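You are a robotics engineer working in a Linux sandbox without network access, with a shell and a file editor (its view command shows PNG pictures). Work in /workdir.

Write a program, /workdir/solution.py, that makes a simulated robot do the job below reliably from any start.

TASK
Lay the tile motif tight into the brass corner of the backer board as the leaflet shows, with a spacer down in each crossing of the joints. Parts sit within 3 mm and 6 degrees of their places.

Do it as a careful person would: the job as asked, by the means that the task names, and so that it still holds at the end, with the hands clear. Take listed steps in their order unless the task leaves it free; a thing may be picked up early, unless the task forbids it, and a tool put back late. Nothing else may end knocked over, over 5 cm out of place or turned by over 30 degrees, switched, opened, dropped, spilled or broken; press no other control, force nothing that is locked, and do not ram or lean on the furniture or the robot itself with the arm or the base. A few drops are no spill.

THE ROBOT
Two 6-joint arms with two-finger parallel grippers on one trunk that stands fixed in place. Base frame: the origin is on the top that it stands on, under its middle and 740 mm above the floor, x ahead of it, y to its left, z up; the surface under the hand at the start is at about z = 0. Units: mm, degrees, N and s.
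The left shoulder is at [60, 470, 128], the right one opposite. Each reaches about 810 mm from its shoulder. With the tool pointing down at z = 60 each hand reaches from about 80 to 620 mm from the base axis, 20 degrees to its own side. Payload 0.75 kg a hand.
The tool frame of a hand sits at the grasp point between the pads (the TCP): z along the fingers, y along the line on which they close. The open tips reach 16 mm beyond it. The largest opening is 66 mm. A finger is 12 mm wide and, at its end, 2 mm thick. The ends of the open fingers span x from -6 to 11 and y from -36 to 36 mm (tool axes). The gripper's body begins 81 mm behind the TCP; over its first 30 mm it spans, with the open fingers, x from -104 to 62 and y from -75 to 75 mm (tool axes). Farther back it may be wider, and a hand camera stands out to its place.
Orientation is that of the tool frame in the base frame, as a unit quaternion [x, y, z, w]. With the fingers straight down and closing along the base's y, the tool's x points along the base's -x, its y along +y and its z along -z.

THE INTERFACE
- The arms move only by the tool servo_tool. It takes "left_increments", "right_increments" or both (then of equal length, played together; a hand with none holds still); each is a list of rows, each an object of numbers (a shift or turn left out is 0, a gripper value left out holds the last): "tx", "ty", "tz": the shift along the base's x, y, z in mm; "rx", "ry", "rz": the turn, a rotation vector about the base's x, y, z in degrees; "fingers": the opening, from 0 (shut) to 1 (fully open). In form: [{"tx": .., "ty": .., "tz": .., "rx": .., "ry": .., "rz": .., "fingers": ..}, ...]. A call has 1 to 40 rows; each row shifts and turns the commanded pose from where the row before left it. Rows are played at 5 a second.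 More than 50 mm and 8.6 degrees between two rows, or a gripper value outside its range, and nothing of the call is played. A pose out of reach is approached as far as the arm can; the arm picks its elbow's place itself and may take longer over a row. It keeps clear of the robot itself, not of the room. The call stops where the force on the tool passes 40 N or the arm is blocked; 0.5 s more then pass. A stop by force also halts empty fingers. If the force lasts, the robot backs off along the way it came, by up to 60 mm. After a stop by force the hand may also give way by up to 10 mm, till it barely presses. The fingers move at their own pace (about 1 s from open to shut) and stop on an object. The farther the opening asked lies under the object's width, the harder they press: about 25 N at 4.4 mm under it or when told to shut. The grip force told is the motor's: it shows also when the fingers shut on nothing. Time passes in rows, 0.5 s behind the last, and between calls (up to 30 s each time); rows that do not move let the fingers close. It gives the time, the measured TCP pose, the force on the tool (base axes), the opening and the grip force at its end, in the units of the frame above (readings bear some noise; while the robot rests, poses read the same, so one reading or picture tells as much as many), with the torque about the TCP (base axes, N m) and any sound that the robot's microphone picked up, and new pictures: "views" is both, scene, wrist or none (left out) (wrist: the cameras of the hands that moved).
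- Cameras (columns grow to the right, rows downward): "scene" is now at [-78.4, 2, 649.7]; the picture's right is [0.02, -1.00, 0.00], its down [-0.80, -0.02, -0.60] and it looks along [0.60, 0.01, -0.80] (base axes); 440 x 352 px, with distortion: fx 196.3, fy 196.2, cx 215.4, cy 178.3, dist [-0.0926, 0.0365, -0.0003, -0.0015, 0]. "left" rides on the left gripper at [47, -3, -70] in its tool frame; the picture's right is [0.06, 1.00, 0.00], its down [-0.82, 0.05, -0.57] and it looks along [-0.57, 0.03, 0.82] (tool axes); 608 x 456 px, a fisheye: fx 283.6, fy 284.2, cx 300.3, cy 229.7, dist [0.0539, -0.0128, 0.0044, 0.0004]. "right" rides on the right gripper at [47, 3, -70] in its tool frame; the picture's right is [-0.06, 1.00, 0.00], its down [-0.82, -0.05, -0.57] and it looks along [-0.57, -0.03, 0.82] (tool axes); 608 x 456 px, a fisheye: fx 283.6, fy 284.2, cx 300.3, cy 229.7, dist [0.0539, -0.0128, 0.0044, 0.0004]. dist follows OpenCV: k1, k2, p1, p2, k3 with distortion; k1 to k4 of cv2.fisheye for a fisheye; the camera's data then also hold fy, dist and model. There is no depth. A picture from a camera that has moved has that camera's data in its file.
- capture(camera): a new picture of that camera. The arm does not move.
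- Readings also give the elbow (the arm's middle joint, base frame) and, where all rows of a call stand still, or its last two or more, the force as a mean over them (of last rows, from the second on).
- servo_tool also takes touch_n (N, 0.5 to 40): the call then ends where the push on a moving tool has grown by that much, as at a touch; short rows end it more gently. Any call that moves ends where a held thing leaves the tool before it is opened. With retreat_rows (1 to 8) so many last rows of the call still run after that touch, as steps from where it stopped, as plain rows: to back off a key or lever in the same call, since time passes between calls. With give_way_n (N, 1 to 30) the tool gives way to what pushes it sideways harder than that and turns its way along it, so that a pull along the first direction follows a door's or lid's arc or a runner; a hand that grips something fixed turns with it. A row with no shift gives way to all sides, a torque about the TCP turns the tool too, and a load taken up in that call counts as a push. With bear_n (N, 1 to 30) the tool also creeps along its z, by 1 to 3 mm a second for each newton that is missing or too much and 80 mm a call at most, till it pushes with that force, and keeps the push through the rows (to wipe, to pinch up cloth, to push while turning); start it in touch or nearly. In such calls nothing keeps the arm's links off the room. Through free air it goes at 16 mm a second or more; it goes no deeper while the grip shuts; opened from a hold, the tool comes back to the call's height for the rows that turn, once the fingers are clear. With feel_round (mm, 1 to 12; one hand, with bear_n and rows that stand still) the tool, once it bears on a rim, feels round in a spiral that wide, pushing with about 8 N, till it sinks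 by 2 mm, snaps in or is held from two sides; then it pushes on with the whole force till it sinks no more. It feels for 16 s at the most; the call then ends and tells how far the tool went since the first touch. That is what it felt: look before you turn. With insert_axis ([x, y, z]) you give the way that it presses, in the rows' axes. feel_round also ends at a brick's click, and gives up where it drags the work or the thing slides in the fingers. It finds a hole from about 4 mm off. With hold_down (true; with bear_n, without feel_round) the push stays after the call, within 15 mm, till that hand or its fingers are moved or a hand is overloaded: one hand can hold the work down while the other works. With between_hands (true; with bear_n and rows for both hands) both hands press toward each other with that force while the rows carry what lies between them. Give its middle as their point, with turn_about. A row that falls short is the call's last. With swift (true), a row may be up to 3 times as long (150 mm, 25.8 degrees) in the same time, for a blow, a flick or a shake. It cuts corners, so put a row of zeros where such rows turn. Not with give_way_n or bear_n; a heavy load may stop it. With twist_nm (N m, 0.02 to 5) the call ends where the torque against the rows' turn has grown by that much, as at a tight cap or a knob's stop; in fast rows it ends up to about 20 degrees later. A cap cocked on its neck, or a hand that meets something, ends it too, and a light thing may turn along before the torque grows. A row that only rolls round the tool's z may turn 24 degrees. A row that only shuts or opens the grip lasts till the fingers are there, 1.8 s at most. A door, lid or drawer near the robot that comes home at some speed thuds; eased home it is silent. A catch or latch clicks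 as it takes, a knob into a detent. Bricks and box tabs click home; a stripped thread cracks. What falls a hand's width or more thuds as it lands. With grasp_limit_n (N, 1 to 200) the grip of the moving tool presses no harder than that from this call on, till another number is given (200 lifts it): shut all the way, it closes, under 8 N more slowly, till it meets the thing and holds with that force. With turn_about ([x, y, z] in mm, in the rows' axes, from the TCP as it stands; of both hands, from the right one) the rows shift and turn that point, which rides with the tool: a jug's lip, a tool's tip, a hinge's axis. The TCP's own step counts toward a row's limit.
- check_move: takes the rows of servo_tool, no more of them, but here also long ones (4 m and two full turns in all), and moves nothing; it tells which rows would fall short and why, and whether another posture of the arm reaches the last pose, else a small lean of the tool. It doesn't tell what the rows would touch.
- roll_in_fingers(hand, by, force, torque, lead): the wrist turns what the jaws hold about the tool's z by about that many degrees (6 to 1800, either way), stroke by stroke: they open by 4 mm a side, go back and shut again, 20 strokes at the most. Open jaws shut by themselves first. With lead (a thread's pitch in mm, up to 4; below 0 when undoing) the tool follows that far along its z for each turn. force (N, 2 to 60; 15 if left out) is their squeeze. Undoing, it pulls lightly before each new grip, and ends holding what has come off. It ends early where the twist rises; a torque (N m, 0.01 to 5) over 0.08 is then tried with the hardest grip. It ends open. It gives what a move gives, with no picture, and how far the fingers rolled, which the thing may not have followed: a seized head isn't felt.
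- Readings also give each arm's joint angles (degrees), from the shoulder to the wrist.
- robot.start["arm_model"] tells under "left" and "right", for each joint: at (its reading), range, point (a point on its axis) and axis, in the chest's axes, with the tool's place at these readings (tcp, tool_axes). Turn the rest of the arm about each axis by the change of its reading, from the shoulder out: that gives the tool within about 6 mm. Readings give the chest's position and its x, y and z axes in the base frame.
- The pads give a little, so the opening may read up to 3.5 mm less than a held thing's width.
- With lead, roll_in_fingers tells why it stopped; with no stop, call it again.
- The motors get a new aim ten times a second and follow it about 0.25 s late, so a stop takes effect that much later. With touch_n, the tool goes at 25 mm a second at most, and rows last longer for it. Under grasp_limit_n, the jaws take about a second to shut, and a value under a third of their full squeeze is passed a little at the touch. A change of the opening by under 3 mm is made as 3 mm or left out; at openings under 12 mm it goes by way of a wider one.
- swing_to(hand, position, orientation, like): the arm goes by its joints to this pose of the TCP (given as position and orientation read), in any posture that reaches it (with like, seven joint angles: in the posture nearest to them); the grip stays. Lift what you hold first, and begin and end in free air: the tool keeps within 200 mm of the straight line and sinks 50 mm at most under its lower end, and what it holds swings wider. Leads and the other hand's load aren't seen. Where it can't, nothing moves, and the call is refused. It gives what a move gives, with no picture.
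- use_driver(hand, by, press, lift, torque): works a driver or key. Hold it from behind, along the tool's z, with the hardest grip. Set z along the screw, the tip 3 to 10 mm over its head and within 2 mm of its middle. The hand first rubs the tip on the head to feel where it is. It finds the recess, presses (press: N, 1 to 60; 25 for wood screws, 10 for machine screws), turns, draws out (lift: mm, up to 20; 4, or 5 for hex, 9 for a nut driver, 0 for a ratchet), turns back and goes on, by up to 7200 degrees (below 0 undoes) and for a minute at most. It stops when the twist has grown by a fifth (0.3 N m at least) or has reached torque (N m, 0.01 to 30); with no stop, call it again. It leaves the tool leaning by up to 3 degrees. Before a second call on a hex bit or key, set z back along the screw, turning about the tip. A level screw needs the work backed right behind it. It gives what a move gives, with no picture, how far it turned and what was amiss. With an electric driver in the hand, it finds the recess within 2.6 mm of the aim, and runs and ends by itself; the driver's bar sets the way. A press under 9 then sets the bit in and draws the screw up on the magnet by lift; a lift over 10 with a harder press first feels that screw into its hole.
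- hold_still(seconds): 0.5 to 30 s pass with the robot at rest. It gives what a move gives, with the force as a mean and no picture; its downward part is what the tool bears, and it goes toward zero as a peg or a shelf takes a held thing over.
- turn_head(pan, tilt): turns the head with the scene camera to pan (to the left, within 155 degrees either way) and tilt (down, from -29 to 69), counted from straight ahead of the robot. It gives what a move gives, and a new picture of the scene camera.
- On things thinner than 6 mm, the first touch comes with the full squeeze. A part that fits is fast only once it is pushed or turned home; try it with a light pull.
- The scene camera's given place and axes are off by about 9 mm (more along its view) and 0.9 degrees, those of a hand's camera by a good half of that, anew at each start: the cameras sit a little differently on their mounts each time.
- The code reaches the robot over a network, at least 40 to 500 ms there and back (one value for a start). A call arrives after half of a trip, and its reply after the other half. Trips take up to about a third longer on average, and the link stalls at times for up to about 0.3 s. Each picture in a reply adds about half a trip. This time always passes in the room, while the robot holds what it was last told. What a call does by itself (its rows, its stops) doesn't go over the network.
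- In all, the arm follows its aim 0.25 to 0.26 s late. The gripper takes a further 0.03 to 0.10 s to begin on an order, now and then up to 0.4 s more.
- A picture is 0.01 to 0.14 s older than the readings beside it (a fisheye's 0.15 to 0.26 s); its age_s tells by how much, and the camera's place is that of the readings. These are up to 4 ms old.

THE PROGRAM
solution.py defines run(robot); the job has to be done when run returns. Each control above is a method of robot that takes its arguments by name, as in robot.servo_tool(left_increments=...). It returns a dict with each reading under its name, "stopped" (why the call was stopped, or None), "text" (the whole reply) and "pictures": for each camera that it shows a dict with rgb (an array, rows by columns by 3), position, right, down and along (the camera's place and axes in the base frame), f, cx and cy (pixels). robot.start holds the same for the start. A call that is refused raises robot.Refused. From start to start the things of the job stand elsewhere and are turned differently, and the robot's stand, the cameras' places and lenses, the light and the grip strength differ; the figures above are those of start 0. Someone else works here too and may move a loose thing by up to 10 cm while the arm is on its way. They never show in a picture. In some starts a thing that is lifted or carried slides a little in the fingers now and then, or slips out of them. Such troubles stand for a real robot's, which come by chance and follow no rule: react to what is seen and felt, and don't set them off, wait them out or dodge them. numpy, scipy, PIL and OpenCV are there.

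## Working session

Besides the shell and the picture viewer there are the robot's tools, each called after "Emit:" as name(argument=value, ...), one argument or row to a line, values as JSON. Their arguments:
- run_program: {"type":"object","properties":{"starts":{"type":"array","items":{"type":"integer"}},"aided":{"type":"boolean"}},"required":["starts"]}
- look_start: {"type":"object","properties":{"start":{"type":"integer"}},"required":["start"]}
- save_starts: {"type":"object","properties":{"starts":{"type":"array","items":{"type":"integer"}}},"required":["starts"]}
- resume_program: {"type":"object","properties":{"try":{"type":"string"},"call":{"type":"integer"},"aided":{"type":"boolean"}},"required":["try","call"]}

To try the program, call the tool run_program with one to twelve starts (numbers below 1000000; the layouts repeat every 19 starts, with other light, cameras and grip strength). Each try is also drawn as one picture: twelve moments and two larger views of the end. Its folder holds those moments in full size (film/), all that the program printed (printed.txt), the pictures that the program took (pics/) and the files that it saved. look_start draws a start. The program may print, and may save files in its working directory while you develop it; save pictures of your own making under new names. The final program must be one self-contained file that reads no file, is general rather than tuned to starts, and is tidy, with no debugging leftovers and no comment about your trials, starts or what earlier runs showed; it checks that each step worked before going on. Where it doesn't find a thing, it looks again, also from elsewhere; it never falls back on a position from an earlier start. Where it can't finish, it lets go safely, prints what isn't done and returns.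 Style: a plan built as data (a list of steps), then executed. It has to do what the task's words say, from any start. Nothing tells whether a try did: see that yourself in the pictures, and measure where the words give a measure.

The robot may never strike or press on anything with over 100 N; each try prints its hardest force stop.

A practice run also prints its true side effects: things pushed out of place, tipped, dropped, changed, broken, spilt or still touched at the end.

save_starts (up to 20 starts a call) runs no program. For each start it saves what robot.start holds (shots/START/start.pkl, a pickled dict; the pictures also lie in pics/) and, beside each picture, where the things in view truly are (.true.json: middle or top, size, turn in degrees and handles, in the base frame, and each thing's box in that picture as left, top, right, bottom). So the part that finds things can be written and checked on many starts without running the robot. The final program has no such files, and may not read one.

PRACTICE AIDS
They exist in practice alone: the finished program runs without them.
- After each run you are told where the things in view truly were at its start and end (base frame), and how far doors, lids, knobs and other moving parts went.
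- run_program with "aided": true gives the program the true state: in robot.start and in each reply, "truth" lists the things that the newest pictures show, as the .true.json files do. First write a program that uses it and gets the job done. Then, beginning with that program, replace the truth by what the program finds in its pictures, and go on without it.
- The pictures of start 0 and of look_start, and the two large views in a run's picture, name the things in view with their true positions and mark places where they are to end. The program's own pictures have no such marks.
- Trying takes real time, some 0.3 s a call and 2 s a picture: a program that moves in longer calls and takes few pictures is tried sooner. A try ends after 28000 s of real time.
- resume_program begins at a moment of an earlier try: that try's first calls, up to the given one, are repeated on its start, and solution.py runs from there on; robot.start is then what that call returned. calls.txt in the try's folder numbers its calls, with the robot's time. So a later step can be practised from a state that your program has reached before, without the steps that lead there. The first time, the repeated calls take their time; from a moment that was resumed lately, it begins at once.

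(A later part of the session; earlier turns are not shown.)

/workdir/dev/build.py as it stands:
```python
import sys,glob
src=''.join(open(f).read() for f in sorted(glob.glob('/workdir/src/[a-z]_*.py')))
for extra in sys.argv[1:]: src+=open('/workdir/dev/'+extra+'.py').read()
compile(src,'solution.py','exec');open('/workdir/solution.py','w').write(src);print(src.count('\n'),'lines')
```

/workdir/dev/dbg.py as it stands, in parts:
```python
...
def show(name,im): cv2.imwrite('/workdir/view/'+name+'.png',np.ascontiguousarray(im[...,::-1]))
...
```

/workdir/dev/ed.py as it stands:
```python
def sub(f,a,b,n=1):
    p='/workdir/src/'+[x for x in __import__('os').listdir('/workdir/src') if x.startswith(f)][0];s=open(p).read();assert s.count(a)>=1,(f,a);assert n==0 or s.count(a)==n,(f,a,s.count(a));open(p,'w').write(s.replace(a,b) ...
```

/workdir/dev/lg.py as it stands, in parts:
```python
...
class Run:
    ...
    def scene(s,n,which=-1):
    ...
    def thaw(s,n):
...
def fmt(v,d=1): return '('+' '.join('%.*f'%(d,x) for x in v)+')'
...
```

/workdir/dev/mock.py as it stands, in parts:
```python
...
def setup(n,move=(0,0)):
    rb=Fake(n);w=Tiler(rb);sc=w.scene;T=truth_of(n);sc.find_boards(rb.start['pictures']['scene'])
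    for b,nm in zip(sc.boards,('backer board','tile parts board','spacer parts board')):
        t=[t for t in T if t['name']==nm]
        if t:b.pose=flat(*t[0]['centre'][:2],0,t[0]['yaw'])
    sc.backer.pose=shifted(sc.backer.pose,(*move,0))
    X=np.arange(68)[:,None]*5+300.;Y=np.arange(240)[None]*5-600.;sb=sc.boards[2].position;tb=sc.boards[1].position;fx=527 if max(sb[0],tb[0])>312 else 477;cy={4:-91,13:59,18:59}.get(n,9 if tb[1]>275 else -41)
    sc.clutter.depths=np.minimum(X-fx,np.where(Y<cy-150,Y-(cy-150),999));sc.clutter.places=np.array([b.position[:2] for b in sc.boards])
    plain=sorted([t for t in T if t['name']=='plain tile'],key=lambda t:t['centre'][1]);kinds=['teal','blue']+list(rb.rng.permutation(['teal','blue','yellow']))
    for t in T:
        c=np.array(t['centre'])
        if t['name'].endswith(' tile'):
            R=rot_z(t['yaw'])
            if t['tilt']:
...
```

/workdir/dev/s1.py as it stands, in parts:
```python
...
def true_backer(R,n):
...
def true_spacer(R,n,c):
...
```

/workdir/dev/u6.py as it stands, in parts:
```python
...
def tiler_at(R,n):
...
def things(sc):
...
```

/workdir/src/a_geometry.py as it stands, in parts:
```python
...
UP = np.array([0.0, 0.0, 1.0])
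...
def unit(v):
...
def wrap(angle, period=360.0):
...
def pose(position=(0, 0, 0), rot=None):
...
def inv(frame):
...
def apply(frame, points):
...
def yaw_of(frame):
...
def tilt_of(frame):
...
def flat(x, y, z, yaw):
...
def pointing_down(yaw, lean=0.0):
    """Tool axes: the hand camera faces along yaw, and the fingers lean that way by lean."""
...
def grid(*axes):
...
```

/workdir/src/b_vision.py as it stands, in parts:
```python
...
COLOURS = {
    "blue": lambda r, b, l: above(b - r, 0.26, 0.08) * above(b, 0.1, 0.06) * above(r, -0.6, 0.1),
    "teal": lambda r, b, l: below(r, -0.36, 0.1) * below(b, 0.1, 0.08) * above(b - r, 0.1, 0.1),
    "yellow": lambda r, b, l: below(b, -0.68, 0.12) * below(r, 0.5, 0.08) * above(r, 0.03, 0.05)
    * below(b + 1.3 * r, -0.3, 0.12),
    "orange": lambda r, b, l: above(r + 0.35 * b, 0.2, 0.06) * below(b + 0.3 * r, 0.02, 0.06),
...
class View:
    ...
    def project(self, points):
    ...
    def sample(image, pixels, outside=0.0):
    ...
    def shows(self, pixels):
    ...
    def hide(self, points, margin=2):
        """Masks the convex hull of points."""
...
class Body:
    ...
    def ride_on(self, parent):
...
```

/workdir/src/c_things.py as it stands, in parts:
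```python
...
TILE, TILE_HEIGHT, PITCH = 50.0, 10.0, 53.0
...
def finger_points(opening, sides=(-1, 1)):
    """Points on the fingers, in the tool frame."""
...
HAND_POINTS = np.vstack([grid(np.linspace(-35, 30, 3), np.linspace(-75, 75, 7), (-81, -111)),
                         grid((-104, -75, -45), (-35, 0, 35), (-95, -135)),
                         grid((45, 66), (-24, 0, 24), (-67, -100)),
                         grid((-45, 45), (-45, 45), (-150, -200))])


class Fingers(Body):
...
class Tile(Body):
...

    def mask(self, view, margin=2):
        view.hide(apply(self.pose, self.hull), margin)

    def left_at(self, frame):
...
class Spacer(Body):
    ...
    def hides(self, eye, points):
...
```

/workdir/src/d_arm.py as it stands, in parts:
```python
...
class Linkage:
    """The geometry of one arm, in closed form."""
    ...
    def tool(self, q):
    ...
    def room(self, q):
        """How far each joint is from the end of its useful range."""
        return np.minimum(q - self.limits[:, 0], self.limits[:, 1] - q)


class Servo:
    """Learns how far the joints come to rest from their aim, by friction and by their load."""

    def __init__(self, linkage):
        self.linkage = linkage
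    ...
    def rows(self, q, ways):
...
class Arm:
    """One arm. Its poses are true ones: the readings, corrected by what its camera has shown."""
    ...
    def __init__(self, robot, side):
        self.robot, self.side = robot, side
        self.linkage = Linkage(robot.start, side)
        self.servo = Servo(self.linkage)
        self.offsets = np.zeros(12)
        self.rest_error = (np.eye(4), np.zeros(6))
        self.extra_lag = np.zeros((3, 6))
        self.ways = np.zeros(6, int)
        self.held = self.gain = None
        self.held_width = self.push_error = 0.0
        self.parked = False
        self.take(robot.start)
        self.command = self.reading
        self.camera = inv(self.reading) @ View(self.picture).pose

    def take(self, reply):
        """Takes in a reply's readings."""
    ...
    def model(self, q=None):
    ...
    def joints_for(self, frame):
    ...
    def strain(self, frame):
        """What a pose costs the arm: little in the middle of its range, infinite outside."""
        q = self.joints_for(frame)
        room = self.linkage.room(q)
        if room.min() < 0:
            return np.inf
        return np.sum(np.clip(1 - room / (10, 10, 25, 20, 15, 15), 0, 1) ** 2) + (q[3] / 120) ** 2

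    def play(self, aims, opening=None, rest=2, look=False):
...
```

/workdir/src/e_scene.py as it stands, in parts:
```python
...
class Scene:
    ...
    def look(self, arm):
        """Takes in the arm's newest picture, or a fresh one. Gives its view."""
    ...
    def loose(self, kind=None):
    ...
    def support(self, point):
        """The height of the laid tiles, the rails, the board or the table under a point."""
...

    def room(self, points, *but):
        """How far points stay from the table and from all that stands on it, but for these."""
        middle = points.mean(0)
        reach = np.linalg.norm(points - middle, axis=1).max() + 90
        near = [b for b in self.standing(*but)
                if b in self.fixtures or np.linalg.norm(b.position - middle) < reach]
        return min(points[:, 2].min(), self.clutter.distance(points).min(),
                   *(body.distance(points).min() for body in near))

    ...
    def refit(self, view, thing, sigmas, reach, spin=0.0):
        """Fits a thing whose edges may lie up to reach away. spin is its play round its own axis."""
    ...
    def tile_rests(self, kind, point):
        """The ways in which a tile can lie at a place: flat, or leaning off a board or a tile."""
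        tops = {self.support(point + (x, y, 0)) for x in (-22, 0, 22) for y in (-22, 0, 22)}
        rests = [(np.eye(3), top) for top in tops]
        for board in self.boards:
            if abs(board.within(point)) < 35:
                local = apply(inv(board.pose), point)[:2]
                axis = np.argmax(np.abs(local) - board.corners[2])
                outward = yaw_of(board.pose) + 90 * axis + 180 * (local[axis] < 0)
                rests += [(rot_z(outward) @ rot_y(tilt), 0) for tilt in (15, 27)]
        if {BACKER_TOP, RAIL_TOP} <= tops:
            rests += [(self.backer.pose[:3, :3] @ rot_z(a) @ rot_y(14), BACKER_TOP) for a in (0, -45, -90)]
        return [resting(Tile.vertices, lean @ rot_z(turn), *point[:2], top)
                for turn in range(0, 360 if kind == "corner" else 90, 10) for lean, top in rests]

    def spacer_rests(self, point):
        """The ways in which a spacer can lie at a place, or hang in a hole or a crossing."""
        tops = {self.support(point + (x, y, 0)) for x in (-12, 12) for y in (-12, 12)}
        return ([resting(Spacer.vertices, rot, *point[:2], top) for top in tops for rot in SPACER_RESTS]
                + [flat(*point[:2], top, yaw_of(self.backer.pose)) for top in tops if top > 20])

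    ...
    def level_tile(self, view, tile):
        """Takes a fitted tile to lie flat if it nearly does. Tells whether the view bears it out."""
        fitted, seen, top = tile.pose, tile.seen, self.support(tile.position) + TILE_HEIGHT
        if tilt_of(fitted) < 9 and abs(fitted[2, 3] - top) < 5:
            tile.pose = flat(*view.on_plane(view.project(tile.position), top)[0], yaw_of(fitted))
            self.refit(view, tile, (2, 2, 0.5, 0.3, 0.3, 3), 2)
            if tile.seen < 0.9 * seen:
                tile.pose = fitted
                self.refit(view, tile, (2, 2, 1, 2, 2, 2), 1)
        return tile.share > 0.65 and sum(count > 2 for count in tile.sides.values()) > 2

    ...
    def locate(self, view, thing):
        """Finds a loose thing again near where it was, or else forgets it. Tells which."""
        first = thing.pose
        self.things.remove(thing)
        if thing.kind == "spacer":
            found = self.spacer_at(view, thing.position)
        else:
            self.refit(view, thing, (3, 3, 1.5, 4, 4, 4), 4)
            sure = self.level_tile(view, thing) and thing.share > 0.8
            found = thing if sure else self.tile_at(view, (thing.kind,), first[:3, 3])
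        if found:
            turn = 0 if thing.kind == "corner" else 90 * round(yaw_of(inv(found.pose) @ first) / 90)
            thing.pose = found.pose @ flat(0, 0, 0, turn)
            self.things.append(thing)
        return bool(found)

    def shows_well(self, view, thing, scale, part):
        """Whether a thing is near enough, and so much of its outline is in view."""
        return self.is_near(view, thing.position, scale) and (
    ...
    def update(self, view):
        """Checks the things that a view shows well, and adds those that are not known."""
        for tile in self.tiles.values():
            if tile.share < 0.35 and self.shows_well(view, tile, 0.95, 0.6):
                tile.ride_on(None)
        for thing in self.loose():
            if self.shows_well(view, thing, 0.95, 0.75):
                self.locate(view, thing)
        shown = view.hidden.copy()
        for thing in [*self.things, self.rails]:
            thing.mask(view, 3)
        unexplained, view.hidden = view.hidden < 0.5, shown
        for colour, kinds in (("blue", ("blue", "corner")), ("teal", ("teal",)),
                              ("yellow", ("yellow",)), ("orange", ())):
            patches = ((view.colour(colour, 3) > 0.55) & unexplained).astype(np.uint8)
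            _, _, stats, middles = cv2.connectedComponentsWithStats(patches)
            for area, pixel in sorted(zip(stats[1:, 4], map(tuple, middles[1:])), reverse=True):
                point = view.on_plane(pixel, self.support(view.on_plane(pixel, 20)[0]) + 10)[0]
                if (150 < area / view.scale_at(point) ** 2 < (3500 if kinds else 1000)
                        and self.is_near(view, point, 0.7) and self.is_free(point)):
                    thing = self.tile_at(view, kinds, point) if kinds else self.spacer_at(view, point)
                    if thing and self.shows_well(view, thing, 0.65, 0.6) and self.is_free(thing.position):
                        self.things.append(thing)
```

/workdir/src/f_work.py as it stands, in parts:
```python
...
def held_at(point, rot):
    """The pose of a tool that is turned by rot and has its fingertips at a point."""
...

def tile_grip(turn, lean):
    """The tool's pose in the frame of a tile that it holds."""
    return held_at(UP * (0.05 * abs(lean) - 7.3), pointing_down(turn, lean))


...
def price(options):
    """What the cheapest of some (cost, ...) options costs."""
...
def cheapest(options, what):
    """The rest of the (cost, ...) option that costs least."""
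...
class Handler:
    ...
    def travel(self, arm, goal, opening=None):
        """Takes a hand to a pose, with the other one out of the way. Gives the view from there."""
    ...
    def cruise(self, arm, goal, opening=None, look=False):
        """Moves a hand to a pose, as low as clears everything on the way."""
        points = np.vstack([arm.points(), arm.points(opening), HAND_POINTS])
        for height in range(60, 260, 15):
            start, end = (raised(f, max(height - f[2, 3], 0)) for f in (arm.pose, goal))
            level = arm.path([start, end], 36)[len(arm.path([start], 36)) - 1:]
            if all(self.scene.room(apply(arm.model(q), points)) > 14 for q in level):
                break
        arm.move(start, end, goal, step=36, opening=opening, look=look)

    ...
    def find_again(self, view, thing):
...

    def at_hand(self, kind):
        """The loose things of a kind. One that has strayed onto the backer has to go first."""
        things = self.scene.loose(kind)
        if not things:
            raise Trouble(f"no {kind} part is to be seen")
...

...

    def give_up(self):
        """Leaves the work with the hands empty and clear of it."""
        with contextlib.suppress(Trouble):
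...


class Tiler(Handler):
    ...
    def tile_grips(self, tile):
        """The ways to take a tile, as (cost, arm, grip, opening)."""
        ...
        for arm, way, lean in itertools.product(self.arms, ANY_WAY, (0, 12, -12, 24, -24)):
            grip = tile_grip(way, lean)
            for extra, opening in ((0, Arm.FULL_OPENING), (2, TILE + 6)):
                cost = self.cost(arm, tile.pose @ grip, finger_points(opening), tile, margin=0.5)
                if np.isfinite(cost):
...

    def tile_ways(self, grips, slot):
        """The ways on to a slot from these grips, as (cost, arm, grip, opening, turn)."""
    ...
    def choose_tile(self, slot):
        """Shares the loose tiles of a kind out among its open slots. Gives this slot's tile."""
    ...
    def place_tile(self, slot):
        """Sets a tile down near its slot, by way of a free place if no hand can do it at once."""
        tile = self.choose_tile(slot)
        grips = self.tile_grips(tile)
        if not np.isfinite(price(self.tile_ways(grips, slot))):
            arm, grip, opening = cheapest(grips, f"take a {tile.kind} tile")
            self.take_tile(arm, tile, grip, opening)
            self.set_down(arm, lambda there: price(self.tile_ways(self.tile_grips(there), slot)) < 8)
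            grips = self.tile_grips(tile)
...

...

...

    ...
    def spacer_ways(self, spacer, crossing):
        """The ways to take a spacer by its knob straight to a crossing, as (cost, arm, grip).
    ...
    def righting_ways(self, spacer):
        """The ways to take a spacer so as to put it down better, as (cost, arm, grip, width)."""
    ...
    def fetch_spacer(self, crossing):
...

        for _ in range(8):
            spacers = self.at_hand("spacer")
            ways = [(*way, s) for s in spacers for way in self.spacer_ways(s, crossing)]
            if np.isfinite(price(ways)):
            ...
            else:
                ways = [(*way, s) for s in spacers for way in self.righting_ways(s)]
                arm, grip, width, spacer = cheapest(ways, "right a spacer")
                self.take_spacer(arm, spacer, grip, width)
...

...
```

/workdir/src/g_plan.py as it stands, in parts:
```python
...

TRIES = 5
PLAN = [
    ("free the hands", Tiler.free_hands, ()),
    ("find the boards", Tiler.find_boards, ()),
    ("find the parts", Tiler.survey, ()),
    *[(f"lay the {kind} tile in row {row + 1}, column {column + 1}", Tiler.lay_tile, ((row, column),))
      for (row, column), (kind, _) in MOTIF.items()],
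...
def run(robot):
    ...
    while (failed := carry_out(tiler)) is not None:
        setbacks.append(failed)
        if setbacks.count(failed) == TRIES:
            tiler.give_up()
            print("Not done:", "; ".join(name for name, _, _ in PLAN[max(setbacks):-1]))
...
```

```bash
cd /workdir && python3 - <<'EOF'
exec(open('/workdir/dev/u6.py').read().split('\nif __name__')[0])
R=Run('010:18')
for n in sorted(R.states):
    if 447<n<480:
        st=R.states[n][-1]['state'];print(n,[(t[3],t[4],t[5]) for t in st['things'] if t[1]=='blue'],end='; ')
EOF
python3 dev/lg.py im 010:18@448,456,461,464
```

```text
448 [('backer', 34, 126), ('backer', 6, 68)]; 450 [('backer', 0, 0), ('backer', 0, 0)]; 451 [('backer', 0, 0), ('backer', 0, 0)]; 452 [('backer', 0, 0), ('backer', 0, 0)]; 454 [('backer', 0, 0), ('backer', 0, 0)]; 456 [('loose', 8, 34), ('backer', 64, 64)]; 457 [('loose', 8, 34), ('backer', 0, 7)]; 458 [('loose', 8, 34), ('backer', 0, 0)]; 459 [('loose', 8, 34), ('backer', 0, 0)]; 461 [('backer', 66, 66)]; 462 [('backer', 25, 41)]; 463 [('backer', 13, 15)]; 464 [('backer', 0, 0)]; 465 [('backer', 0, 0)]; 466 [('backer', 0, 0)]; 467 [('backer', 0, 0)]; 468 [('backer', 40, 40)]; 469 [('backer', 30, 32)]; 470 [('backer', 16, 31)]; 471 [('backer', 60, 64)]; 473 [('backer', 0, 0)]; 474 [('backer', 0, 0)]; 475 [('backer', 0, 0)]; 476 [('backer', 13, 29)]; 477 [('backer', 11, 26)]; 478 [('backer', 1, 21)]; 479 [('backer', 0, 0)]; Traceback (most recent call last):
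  File "/workdir/dev/lg.py", line 64, in <module>
    ims+=[R.image(int(n),*((2,100) if 'crop' in cmd else (1,None)),raw='raw' in cmd) for n in ns.split(',')]
          ~~~~~~~^^^^^^^^^^^^^^^^^^^^^^^^^^^^^^^^^^^^^^^^^^^^^^^^^^^^^^^^^^^^^^^^^^^
  File "/workdir/dev/lg.py", line 21, in image
    v,B,T,a=s.scene(n,which);im=cv2.resize(np.clip(v.rgb,0,255).astype('uint8'),None,fx=z,fy=z,interpolation=cv2.INTER_CUBIC)
            ~~~~~~~^^^^^^^^^
  File "/workdir/dev/lg.py", line 13, in scene
    st=s.states[n][which]['state'];side=s.states[n][0]['side'];a=st['arms'][side]
                                                                 ~~~~~~~~~~^^^^^^
KeyError: None
```

```bash
cd /workdir && sed -i "s/side=s.states\[n\]\[0\]\['side'\];a=st/side=[l['side'] for l in s.states[n] if l['side']][0];a=st/" dev/lg.py && python3 dev/lg.py im 010:18@448,456,461,468
```

```text
Traceback (most recent call last):
  File "/workdir/dev/lg.py", line 64, in <module>
    ims+=[R.image(int(n),*((2,100) if 'crop' in cmd else (1,None)),raw='raw' in cmd) for n in ns.split(',')]
          ~~~~~~~^^^^^^^^^^^^^^^^^^^^^^^^^^^^^^^^^^^^^^^^^^^^^^^^^^^^^^^^^^^^^^^^^^^
  File "/workdir/dev/lg.py", line 21, in image
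    v,B,T,a=s.scene(n,which);im=cv2.resize(np.clip(v.rgb,0,255).astype('uint8'),None,fx=z,fy=z,interpolation=cv2.INTER_CUBIC)
            ~~~~~~~^^^^^^^^^
  File "/workdir/dev/lg.py", line 13, in scene
    st=s.states[n][which]['state'];side=[l['side'] for l in s.states[n] if l['side']][0];a=st['arms'][side]
                                        ~~~~~~~~~~~~~~~~~~~~~~~~~~~~~~~~~~~~~~~~~~~~~^^^
IndexError: list index out of range
```

```bash
cd /workdir && python3 - <<'EOF'
exec(open('/workdir/dev/u6.py').read().split('\nif __name__')[0])
R=Run('010:18')
for n in (448,456,461,468): print(n,[(l['what'],l['side']) for l in R.states[n]],R.calls[n]['stack'],R.calls[n]['kw'].get('views'))
EOF
python3 dev/lg.py im 010:18@447,456,461,468
```

```text
448 [('set_spacer', None)] ['set_spacer (0, 0)', 'sink'] None
456 [('look', 'right'), ('update', None)] ['survey', 'look_at_backer', 'look_from 0', 'travel', 'cruise'] wrist
461 [('look', 'left'), ('locate', None), ('locate', None), ('update', None)] ['survey', 'look_at_backer', 'look_from 0', 'travel', 'cruise'] wrist
468 [('look', 'left'), ('update', None)] ['survey', 'look_from 200 160 -110', 'travel', 'cruise'] wrist
```

View /workdir/view/a.png

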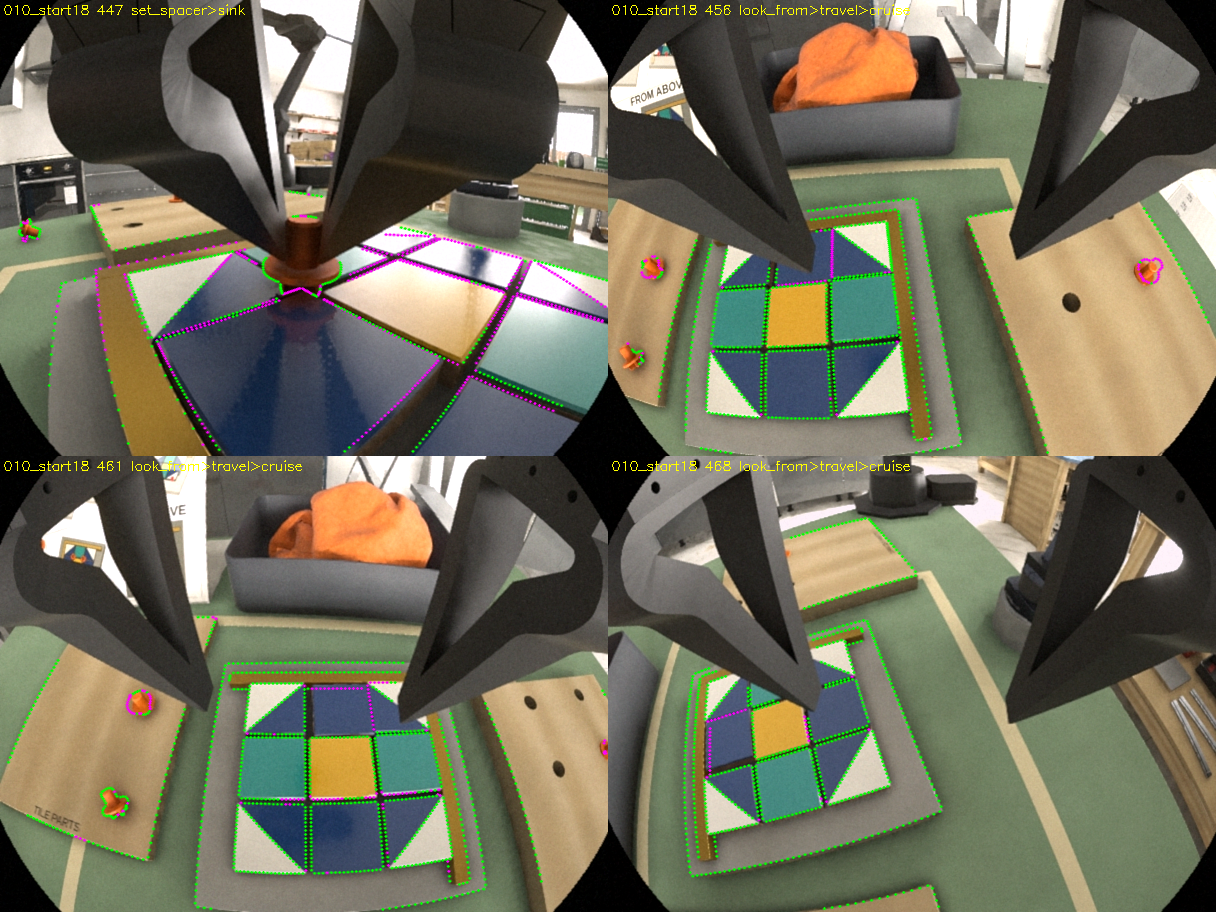

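```bash
cd /workdir
cat > /tmp/e.py <<'EOF'
exec(open('/workdir/dev/ed.py').read())
# base obstacle and setbacks
sub('d','''        return np.minimum(q - self.limits[:, 0], self.limits[:, 1] - q)
''','''        return np.minimum(q - self.limits[:, 0], self.limits[:, 1] - q)

    def base_room(self, q):
        """How much nearer the hand may come to the arm's own base."""
        x, y, z = (apply(self.tool(q), WHOLE_HAND) - self.shoulder).T
        return np.hypot(np.hypot(x, y) - 55, np.maximum(z + 98, 0)).min() - 84
''')
sub('c','''                         grid((-45, 45), (-45, 45), (-150, -200))])
''','''                         grid((-45, 45), (-45, 45), (-150, -200))])
WHOLE_HAND = np.vstack([HAND_POINTS, finger_points(66)[::9]])
''')
sub('d','''        """What a pose costs the arm: little in the middle of its range, infinite outside."""
        q = self.joints_for(frame)
        room = self.linkage.room(q)
        if room.min() < 0:
            return np.inf
        return np.sum(np.clip(1 - room / (10, 10, 25, 20, 15, 15), 0, 1) ** 2) + (q[3] / 120) ** 2
''','''        """What a pose costs: infinite out of range, more near its ends or where work went wrong."""
        q = self.joints_for(frame)
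        room = np.r_[self.linkage.room(q), self.linkage.base_room(q) if q[2] > 125 else np.inf]
        if room.min() < 0:
            return np.inf
        again = sum(np.exp(-np.sum(((q - other) / (6, 12, 14, 20, 18, 40)) ** 2)) for other in self.setbacks)
        return np.sum(np.clip(1 - room / (10, 10, 25, 20, 15, 15, 20), 0, 1) ** 2) + (q[3] / 120) ** 2 + 1.5 * again
''')
sub('d','''        self.parked = False
        self.take(robot.start)''','''        self.parked, self.setbacks = False, []
        self.take(robot.start)''')
sub('f','''            if all(self.scene.room(apply(arm.model(q), points)) > 14 for q in level):''',
'''            if all(self.scene.room(apply(arm.model(q), points)) > 14 and arm.linkage.base_room(q) > -4 for q in level):''')
sub('f','''    def give_up(self):''','''    def note_setback(self):
        """Has the hands try other poses than those in which something has just gone wrong."""
        for arm in self.arms:
            if not arm.parked:
                arm.setbacks.append(arm.q)

    def give_up(self):''')
sub('g','''        setbacks.append(failed)
''','''        setbacks.append(failed)
        tiler.note_setback()
''')
sub('g','TRIES = 5','TRIES = 7')
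# study
sub('f','''    def at_hand(self, kind):''','''    def study(self, thing):
        """Looks at a thing from close by, where nothing hides it, and across its axis."""
        options, rim = [], apply(thing.pose, thing.hull) + 2 * UP
        for arm, facing, lean, back in itertools.product(self.arms, range(0, 360, 30), (0, 15), (50, 90)):
            rot = pointing_down(facing, lean)
            frame = held_at(thing.position - back * rot[:, 2], rot)
            eye = apply(frame, arm.camera[:3, 3])
            cost = self.cost(arm, frame, finger_points(Arm.FULL_OPENING), margin=10) + back / 40
            cost += 10 * np.any([board.hides(eye, rim) for board in self.scene.boards], axis=0).mean()
            options.append((cost + 2 * abs(unit(eye - thing.position) @ thing.pose[:3, 2]), arm, frame))
        arm, frame = cheapest(options, f"look at a {thing.kind} part")
        self.find_again(self.travel(arm, frame, Arm.FULL_OPENING), thing)

    def at_hand(self, kind):''')
sub('f','''        tile = self.choose_tile(slot)
        grips = self.tile_grips(tile)
        if not np.isfinite(price(self.tile_ways(grips, slot))):
''','''        tile = self.choose_tile(slot)
        if not np.isfinite(price(self.tile_ways(self.tile_grips(tile), slot))):
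            self.study(tile)
        grips = self.tile_grips(tile)
        if not np.isfinite(price(self.tile_ways(grips, slot))):
''')
sub('f','''def tile_grip(turn, lean):
    """The tool's pose in the frame of a tile that it holds."""
    return held_at(UP * (0.05 * abs(lean) - 7.3), pointing_down(turn, lean))''','''def tile_grip(turn, lean, depth):
    """The tool's pose in the frame of a tile that it holds."""
    return held_at(UP * (0.05 * abs(lean) - depth), pointing_down(turn, lean))''')
sub('f','''            grip = tile_grip(way, lean)
            for extra, opening in ((0, Arm.FULL_OPENING), (2, TILE + 6)):
''','''            for extra, opening, depth in ((0, Arm.FULL_OPENING, 7.3), (2, TILE + 6, 7.3), (4, TILE + 8, 4.8)):
                grip = tile_grip(way, lean, depth)
''')
sub('f','''        for _ in range(8):
            spacers = self.at_hand("spacer")
''','''        studied = []
        for _ in range(12):
            spacers = self.at_hand("spacer")
''')
sub('f','''            else:
                ways = [(*way, s) for s in spacers for way in self.righting_ways(s)]''','''            elif unsure := [s for s in spacers if s not in studied]:
                studied.append(unsure[0])
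                self.study(unsure[0])
                continue
            else:
                ways = [(*way, s) for s in spacers for way in self.righting_ways(s)]''')
# flat tiles
sub('e','''        tops = {self.support(point + (x, y, 0)) for x in (-22, 0, 22) for y in (-22, 0, 22)}
        rests =''','''        tops = self.supports(point, 22)
        rests =''')
sub('e','''        tops = {self.support(point + (x, y, 0)) for x in (-12, 12) for y in (-12, 12)}
''','''        tops = self.supports(point, 12)
''')
sub('e','''    def room(self, points, *but):''','''    def supports(self, point, reach):
        """The heights of the tops round a point."""
        return {self.support(point + shift) for shift in grid(*[(-reach, 0, reach)] * 2, [0])}

    def room(self, points, *but):''')
sub('e','''            if tile.seen < 0.9 * seen:''','''            if tile.seen < 0.9 * seen and len(self.supports(tile.position, 12)) > 1:''')
# laid tiles, duplicates
sub('e','''            if tile.share < 0.35 and self.shows_well(view, tile, 0.95, 0.6):
                tile.ride_on(None)
        for thing in self.loose():
            if self.shows_well(view, thing, 0.95, 0.75):''','''            if tile.share < 0.5 and self.shows_well(view, tile, 0.95, 0.6):
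                self.refit(view, tile, (3, 3, 0, 0, 0, 3), 5)
                tile.doubt = tile.doubt_after + self.TILE_DRIFT
                if tile.share < 0.5 and tile.face_fit(view) < 0.6:
                    tile.ride_on(None)
        for thing in self.loose():
            if thing in self.things and self.shows_well(view, thing, 0.95, 0.75):''')
sub('c','''    def mask(self, view, margin=2):
        view.hide(apply(self.pose, self.hull), margin)
''','''    def face_fit(self, view):
        """How much of its face, as far as that shows, has its colour."""
        points = grid(*[np.linspace(-21, 21, 7)] * 2, [0])
        if self.kind == "corner":
            points = points[points[:, 0] > points[:, 1]]
        pixels = view.project(apply(self.pose, points))
        colour = view.colour("blue" if self.kind == "corner" else self.kind)
        return view.sample(colour, pixels)[view.shows(pixels)].sum() / (view.shows(pixels).sum() + 1e-6)

    def mask(self, view, margin=2):
        view.hide(apply(self.pose, self.hull), margin)
''')
sub('e','''            thing.pose = found.pose @ flat(0, 0, 0, turn)
            self.things.append(thing)
''','''            thing.pose = found.pose @ flat(0, 0, 0, turn)
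            for double in self.loose(thing.kind):
                if np.linalg.norm(double.position - thing.position) < 9:
                    self.things.remove(double)
            self.things.append(thing)
''')
EOF
python3 /tmp/e.py && python3 dev/build.py && time python3 dev/mock.py 9 11
```

```text
2129 lines
   lay the corner tile in row 1, column 1 a corner tile does not lie as it did
9 sim 33 s, 11 calls, 9 pics, cpu 1 
11 sim 617 s, 316 calls, 198 pics, cpu 15 lc18 lt0 rc0 lb0 ly18 rb0 lc0 rt0 lc0 rs0 rs0 rs0 rs116 rs54
real	0m18.528s
user	0m18.245s
sys	0m0.626s
```

```bash
cd /workdir && cat dev/s1.py | head -40; cat dev/m4.py
```

```text
exec(open('/workdir/dev/lg.py').read().split('if __name__')[0])
def true_backer(R,n):
    for k in sorted(R.calls,key=lambda k:abs(k-n)):
        for t in R.calls[k]['r'].get('truth') or []:
            if t['name']=='backer board': return flat(*t['centre'][:2],0,t['yaw'])
def true_spacer(R,n,c):
    T=[t for t in R.calls[n]['r'].get('truth') or [] if t['name']=='tile spacer']
    return min(T,key=lambda t:np.linalg.norm(c-t['centre'])) if T else None
if __name__=='__main__':
  for d in sorted(glob.glob('/workdir/runs/%s_start*'%sys.argv[1])):
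    R=Run(d.split('/')[-1]);last=None
    for n,l in R.calls.items():
        if n not in R.states or not l['stack'] or not l['stack'][0].startswith('set_spacer') or len(l['stack'])>1: continue
        st=R.states[n][0]['state'];side=R.states[n][0]['side'];H=[t for t in st['things'] if t[3]==side]
        if not H or H[0][0]==last and n<ln+12: continue
        last=H[0][0];ln=n;P=true_backer(R,n)@inv(st['boards'][0]);S=P@H[0][2];c=apply(S,(0,0,5));t=true_spacer(R,n,c)
        if not t: continue
        eye=(P@st['arms'][side]['pose']@st['arms'][side]['camera'])[:3,3];f=unit((c-eye)*(1,1,0));e=c-t['centre']
        print(d.split('start')[1],n,side[0],'fwd %.1f lat %.1f up %.1f'%(e@f,e@np.cross(UP,f),e[2]),'yaw %.0f'%wrap(yaw_of(S)-t['yaw'],90),'tilt',t['tilt'],'truez',t['centre'][2]-5,'elev %.0f'%(np.arcsin(unit(eye-c)[2])/RAD),'m%.2f'%H[0][6],'B%d/%d'%tuple(np.add(st['shares'][0],st['shares'][3])),'local',fmt((inv(st['arms'][side]['pose'])@H[0][2])[:3,3]))
exec(open('/workdir/dev/m1.py').read().split("for a in sys")[0])
for n in map(int,sys.argv[1:]):
    rb,w=setup(n);sc=w.scene
    for slot in MOTIF:
        t=Tile(sc.backer.pose@pose((np.array(slot)-1)*53@OUTWARD+UP*36),'blue');t.ride_on(sc.backer);t.slot=slot;sc.things.append(t)
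    for sp in sc.loose('spacer'):
        if sp.position[2]>23 and tilt_of(sp.pose)<1: continue
        c=apply(sp.pose,(0,0,5));P=sp.pose;out=''
        for a in range(0,360,30):
            R=rot_z(a)@P[:3,:3];sp.pose=pose(c-5*R[:,2],R)
            if min(b.distance(apply(sp.pose,sp.vertices)).min() for b in sc.boards)<-1.5: out+='  - ';continue
            d=price(w.spacer_ways(sp,(0,0)))
            if np.isfinite(d): out+='  D ';continue
            ways=w.righting_ways(sp);out+='%3.0f%s'%(price(ways),'k' if np.isfinite(price(ways)) and cheapest(ways,'')[2]<20 else 'r')
        sp.pose=P
        print(n,fmt(c,0),'%3.0f'%tilt_of(P),'edge %3.0f'%-sc.boards[2].within(c),out)
```

```bash
cd /workdir && cat > /tmp/a.py <<'EOF'
exec(open('/workdir/dev/mock.py').read().split("if __name__")[0])
rb,w=setup(9)
tt=w.take_tile
def take(arm,tile,grip,op):
    print(arm.side,tile.position,tilt_of(tile.pose),op,w.cost(arm,tile.pose@grip,finger_points(op),tile))
    try: tt(arm,tile,grip,op)
    finally: print(tile.position,arm.strain(tile.pose@grip),w.scene.room(apply(tile.pose@grip,finger_points(op)),tile))
w.take_tile=take
for step in PLAN[:4]: step[1](w,*step[2])
EOF
python3 /tmp/a.py 2>&1 | tail -12
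```

```text
  File "/workdir/src/f_work.py", line 450, in lay_tile
    self.place_tile(slot)
    ~~~~~~~~~~~~~~~^^^^^^
  File "/workdir/src/f_work.py", line 373, in place_tile
    self.take_tile(arm, tile, grip, opening)
    ~~~~~~~~~~~~~~^^^^^^^^^^^^^^^^^^^^^^^^^^
  File "/tmp/a.py", line 6, in take
    try: tt(arm,tile,grip,op)
         ~~^^^^^^^^^^^^^^^^^^
  File "/workdir/src/f_work.py", line 355, in take_tile
    raise Trouble(f"a {tile.kind} tile does not lie as it did")
Trouble: a corner tile does not lie as it did
```

```bash
cd /workdir && python3 /tmp/a.py 2>/dev/null | tail -12
```

```text
left [ 203.00  197.00   22.00] 0.0 66.0 0.14787499686892058
[ 203.00  197.00   10.00] 5.0260836391376264e-33 -5.700000013709904
```

```bash
cd /workdir && sed -i "s/^    sc.backer.pose=shifted(sc.backer.pose,(\*move,0))/    if n==9: sc.boards[1].pose=flat(300,297,0,0)\n&/" dev/mock.py && python3 - <<'EOF'
exec(open('/workdir/dev/mock.py').read().split("if __name__")[0])
rb,w=setup(9);print([ (fmt,yaw_of(b.pose)) for fmt,b in [(b.position,b) for b in w.scene.boards]])
EOF
sed -i "s/flat(300,297,0,0)/flat(300,297,0,-90)/" dev/mock.py; python3 dev/mock.py 9 & python3 dev/m4.py 9 0 7; wait
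```

```text
[(array([ 286.00,   28.00,    0.00]), np.float64(-94.0)), (array([ 300.00,  297.00,    0.00]), np.float64(0.0)), (array([ 300.00, -225.00,    0.00]), np.float64(-90.0))]
9 sim 644 s, 328 calls, 207 pics, cpu 13 lc0 lt0 rc0 lb17 ly0 rb0 lc0 rt0 lc0 rs54 rs0 rs116 rs54 rs54 rs19
9 (164 -353 13)  53 edge  13   4kinfrinfr  D   1k  1r  D infrinfr  D   D   D 
9 (467 -212 10) 116 edge  27   3r  3r  2r  1r  2r  5r  6r  8r  7r  6r  4r  2r
9 (307 -356 13)  44 edge  16   D   D   D   D   D   D   D   D   D   D   D   D 
9 (453 -336 12)   0 edge  13   D   D   D   D   D   D   D   D   D   D   D   D 
0 (408 -398 13)  44 edge  14   D   D   D   0r  D   D   1k  D   D   D   D   D 
0 (489 -240 13)  54 edge  15   D   D   D   0k  2k  2k  4k  4r  2r  1r  D   D 
7 (479 -220 13)  44 edge  14   3k  5k  2k  1r  2k  D   2k  D   D   0k  2k  3k
```

```bash
cd /workdir && cat > /tmp/a.py <<'EOF'
exec(open('/workdir/dev/u6.py').read().split('\nif __name__')[0])
R=Run('010:9');T=tiler_at(R,284);things(T.scene)
for a in T.arms: a.setbacks=[]
for s in T.scene.loose('spacer'):
    w=T.spacer_ways(s,(1,0));r=T.righting_ways(s)
    print(s.position,price(w),price(r),sum(np.isfinite(x[0]) for x in r))
    for c,arm,g,wd in sorted(r,key=lambda x:x[0])[:3]: print('   %.1f'%c,wd,arm.joints_for(s.pose@g),arm.linkage.base_room(arm.joints_for(s.pose@g)),180-tilt_of(g))
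EOF
python3 /tmp/a.py | tail -18
```

```text
   blue (1, 0) laid (293 78 36) t0 y-94 az-107 m1.00 0/0
   yellow (1, 1) laid (289 25 36) t0 y-94 az-111 m0.99 0/0
   blue (1, 2) laid (285 -29 36) t0 y85 az-112 m1.00 0/0
   corner (2, 0) laid (240 82 36) t0 y-5 az-111 m0.93 0/0
   teal (2, 1) laid (236 29 36) t0 y-95 az-110 m0.98 0/0
   corner (2, 2) laid (232 -22 36) t0 y85 az-110 m0.94 0/0
   spacer (0, 0) laid (318 50 36) t1 y-95 az-149 m0.81 30/60
   spacer None loose (465 -216 12) t116 y149 az-10 m0.88 14/14
   spacer (0, 1) laid (313 -4 36) t0 y-95 az-33 m0.80 26/57
   spacer None loose (164 -351 10) t53 y23 az-60 m0.86 31/39
[ 464.52 -215.67   12.48] inf 3.1315081768660296 55
   3.1 26.0 [  17.40   49.87   61.50   36.55   97.09 -151.54] 295.41018399729205 76.0
   3.3 26.0 [ 17.18  51.48  59.28  36.50  97.72  28.65] 302.61152858219907 76.0
   3.8 26.0 [ 18.19  45.11  68.04  33.44  87.95  27.96] 292.26596024324834 84.0
[ 163.85 -351.18   10.49] 3.5730095031659608 8.134474474454004 3
   8.1 26.0 [  26.24    3.48  140.19   17.89   70.64  111.51] 1.5586504761797357 44.0
   8.3 26.0 [ 21.76   2.11 142.38  23.53  68.57 -74.34] 1.835516712234309 36.0
   8.4 26.0 [  20.27    1.77  143.09   22.70   68.55  104.66] 2.2366706441712267 36.0
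```

```bash
cd /workdir && cat > dev/v2.py <<'EOF'
# replays the held spacer through logged looks; args: run, part, parts
exec(open('/workdir/dev/s1.py').read().split('\nif __name__')[0])
import time
run,part,parts=sys.argv[1],int(sys.argv[2]),int(sys.argv[3]);verbose=len(sys.argv)>4
for d in sorted(glob.glob('/workdir/runs/%s_start*'%run))[part::parts]:
    R=Run(d.split('/')[-1]);keep=None;rows=[];t0=time.time()
    for l in R.log:
        if l['what']!='before' or l['n'] not in R.calls or not R.calls[l['n']]['stack'] or not R.calls[l['n']]['stack'][0].startswith('set_spacer'): continue
        n=l['n'];stack=[s.split()[0] for s in R.calls[n]['stack']]
        if not('close_on' in stack or 'sink' in stack or stack[1:2]==['carry']): keep=None;continue
        sc,arm=R.thaw(n)
        if not arm.held: continue
        if 'close_on' not in stack:
            if keep is None: continue
            arm.held.local,arm.held.match=keep
        sc.look(arm);S=arm.held;keep=S.local,S.match
        if 'close_on' in stack: continue
        P=true_backer(R,n)@inv(sc.backer.pose)@S.pose;c=apply(P,(0,0,5));t=true_spacer(R,n,c)
        if not t: continue
        e=c-t['centre'];rows.append((n,np.hypot(*e[:2]),e[2],wrap(yaw_of(P)-t['yaw'],90),tilt_of(P)-t['tilt'],S.match,t['centre'][2]-41))
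    if not rows: continue
    A=np.array(rows);bad=(A[:,1]>2.6)|(abs(A[:,2])>1.6)|(abs(A[:,3])>4.5)|(abs(A[:,4])>4)
    print(d[-7:],len(A),'bad',bad.sum(),'rms',fmt(np.sqrt((A[:,1:5]**2).mean(0))),'match %.2f min %.2f'%(A[:,5].mean(),A[:,5].min()),'%.1fs'%((time.time()-t0)/len(A)))
    if verbose:
        for a in A[bad][:7]: print('      ',fmt(a))
EOF
(python3 dev/v2.py 010 0 2 v > /tmp/o0 & python3 dev/v2.py 010 1 2 v > /tmp/o1; wait); cat /tmp/o0 /tmp/o1
```

```text
_start0 11 bad 0 rms (0.9 0.6 0.7 0.6) match 0.84 min 0.70 2.0s
start13 17 bad 1 rms (0.7 0.7 2.3 0.8) match 0.86 min 0.70 1.3s
       (338.0 0.9 1.0 4.6 1.3 0.8 32.0)
start15 57 bad 19 rms (1.3 0.5 5.2 0.5) match 0.82 min 0.62 0.8s
       (236.0 7.9 0.3 -0.1 -0.3 1.0 32.0)
       (302.0 0.7 0.6 -9.9 -0.8 0.7 29.0)
       (303.0 1.1 0.2 -10.0 -0.9 0.8 11.0)
       (304.0 0.1 0.3 -9.8 -0.6 0.8 7.0)
       (306.0 1.0 0.5 -9.9 -0.6 0.7 9.0)
       (307.0 0.3 0.3 -9.4 -0.5 0.8 7.0)
       (309.0 0.2 0.1 -9.6 0.4 0.8 10.0)
_start2 23 bad 0 rms (0.5 0.5 1.6 0.6) match 0.78 min 0.53 0.5s
_start7 9 bad 0 rms (0.5 0.6 0.8 0.6) match 0.83 min 0.69 1.1s
start14 17 bad 0 rms (0.6 0.4 1.6 0.6) match 0.84 min 0.75 1.2s
start16 19 bad 0 rms (0.6 0.4 0.9 0.6) match 0.88 min 0.78 0.9s
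start18 108 bad 68 rms (6.1 3.1 2.3 1.0) match 0.74 min 0.53 4.1s
       (248.0 4.4 -2.9 -1.3 5.9 0.5 0.0)
       (250.0 8.8 -3.7 -2.3 0.1 0.8 14.0)
       (251.0 7.7 -4.3 -2.0 -0.5 0.8 17.0)
       (252.0 8.2 -3.8 -1.9 -0.7 0.7 15.0)
       (253.0 7.8 -4.2 -1.5 -0.6 0.6 7.0)
       (254.0 7.9 -4.2 -1.9 -0.5 0.6 7.0)
       (255.0 8.2 -4.3 -1.8 -0.4 0.6 7.0)
_start3 20 bad 0 rms (0.9 0.5 1.6 0.5) match 0.84 min 0.65 1.6s
_start9 7 bad 0 rms (0.8 0.7 0.7 0.4) match 0.85 min 0.80 0.5s
```

```bash
cd /workdir && cat > /tmp/a.py <<'EOF'
exec(open('/workdir/dev/s1.py').read().split('\nif __name__')[0])
IN=[];OUT=[]
for d in sorted(glob.glob('/workdir/runs/010_start*')):
    R=Run(d.split('/')[-1])
    for n,l in R.calls.items():
        if n not in R.states or not l['stack'] or not l['stack'][0].startswith('set_spacer') or R.states[n][0]['what']!='look': continue
        v,B,T,a=R.scene(n);H=[t for t in T if t.where in('left','right')]
        if not H: continue
        S=H[0];P=true_backer(R,n)@inv(B[0].pose)@S.pose;c=apply(P,(0,0,5));t=true_spacer(R,n,c)
        if not t or np.linalg.norm(c-t['centre'])>2: continue
        m=np.zeros(v.hidden.shape,'uint8');m2=m.copy()
        for k in('disc','knob'): cv2.fillConvexPoly(m,cv2.convexHull(v.project(apply(S.pose,S.parts[k])).round().astype('int32')),1)
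        for s in T:
            if s.kind=='spacer': cv2.fillConvexPoly(m2,cv2.convexHull(np.clip(v.project(apply(s.pose,s.hull)),-999,999).round().astype('int32')),1)
        i=(cv2.erode(m,np.ones((5,5)))>0)&(v.hidden<.5);o=(cv2.dilate(m,np.ones((61,61)))>0)&(cv2.dilate(m2,np.ones((7,7)))==0)&(v.hidden<.5)
        x=np.dstack([v.rgb,(v.rgb/v.gain)[...,0]>=250,v.colour('orange')])
        IN.append(x[i]);OUT.append(x[o][::2])
IN=np.vstack(IN);OUT=np.vstack(OUT);np.savez('/tmp/px.npz',IN=IN,OUT=OUT);print(len(IN),len(OUT),IN[:,4].mean(),OUT[:,4].mean())
ims=[]
for sel in (lambda x:(x[:,3]==0)&(x[:,1]<90),lambda x:(x[:,3]==0)&(x[:,1]>=90),lambda x:x[:,3]>0):
    im=np.zeros((400,400,3))
    for ch,X in ((0,IN),(1,OUT)):
        X=X[sel(X)];c=np.log(X[:,:3]+8);h=np.histogram2d(c[:,2]-c[:,1],c[:,0]-c[:,1],100,((-1.4,.6),(-.6,1.4)))[0]
        im[...,ch]=cv2.resize(np.clip(np.log1p(h)*40,0,255),(400,400),interpolation=0)
    bb,rr=np.mgrid[-1.4:.6:400j,-.6:1.4:400j];im[...,2]=COLOURS['orange'](rr,bb,1)*110
    im[::40]=im[::40]*.6+60;im[:,::40]=im[:,::40]*.6+60;im[280]=im[:,120]=200
    ims.append(im[::-1].astype('uint8'))
show('a',np.hstack(ims))
EOF
python3 /tmp/a.py
```

```text
614663 797024 0.98356324 0.009686751
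```

View /workdir/view/a.png

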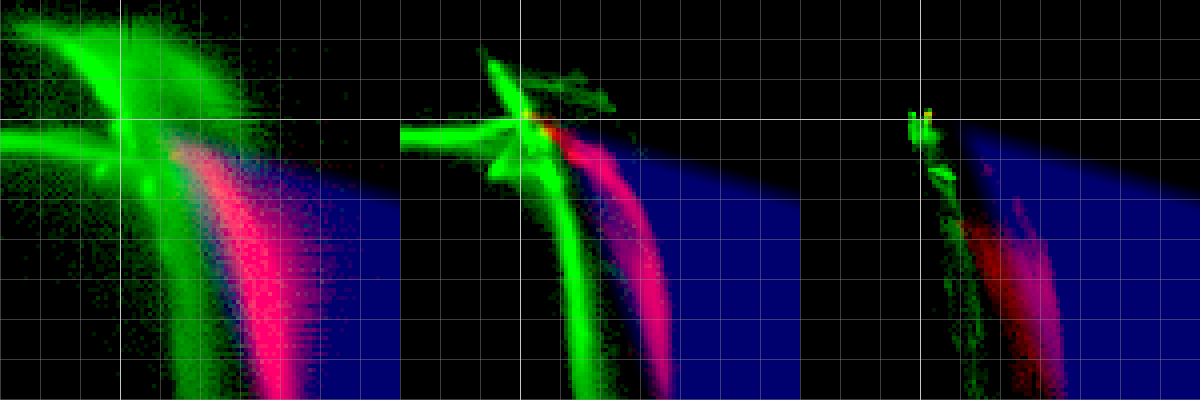

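```bash
cd /workdir && python3 dev/lg.py crop 010:18@245,246,247,248,250,251; python3 dev/lg.py tr 010:18 243 253 | cut -c1-150
```

```text
243 l close_on r2 o10.6 g34 F(-2 6 2) 
244 l close_on r6 o10.6 g32 F(3 -6 -1) tip(20.8 231.7 62.7) B0/0 sp/l(21.6 228.8 56.8) y3.2 t0.6 69/75 m0.91
245 l cruise r13 o10.6 g33 F(-7 5 -1) tip(-22.8 26.6 70.8) B91/134 sp/l(-25.7 25.9 64.9) y0.0 t0.7 15/54 m0.70
246 l lower r6 o10.6 g33 F(2 -2 1) tip(-22.6 25.6 50.1) B40/116 sp/l(-25.5 25.1 44.3) y-0.1 t1.0 19/59 m0.65
247 l lower r3 o10.6 g33 F(-3 4 -2) tip(-23.8 27.6 50.9) B51/114 sp/l(-26.8 27.0 45.0) y0.3 t1.3 17/58 m0.65
248 l sink r4 o10.6 g33 F(-8 8 -0) tip(-23.1 26.6 42.3) B38/95 sp/l(-22.5 27.1 33.1) y-0.3 t5.9 19/61 m0.53
249 l sink r5 o10.6 g33 F(-6 4 -1) 
250 l lower r3 o10.6 g33 F(-7 6 0) tip(-29.1 24.8 56.0) B44/143 sp/l(-23.4 26.6 46.3) y-0.3 t6.1 16/58 m0.77
251 l lower r3 o10.6 g33 F(9 -7 -1) tip(-32.6 24.9 59.0) B81/137 sp/l(-27.9 26.4 48.7) y-0.0 t0.5 17/53 m0.75
252 l lower r3 o10.6 g33 F(7 -6 -1) tip(-31.4 24.7 57.6) B77/138 sp/l(-26.7 26.1 47.2) y0.1 t0.3 19/53 m0.72
253 l sink r5 o10.6 g33 F(8 -6 5) tip(-31.6 25.6 49.3) B44/131 sp/l(-27.1 27.1 38.8) y0.5 t1.4 15/55 m0.61
```

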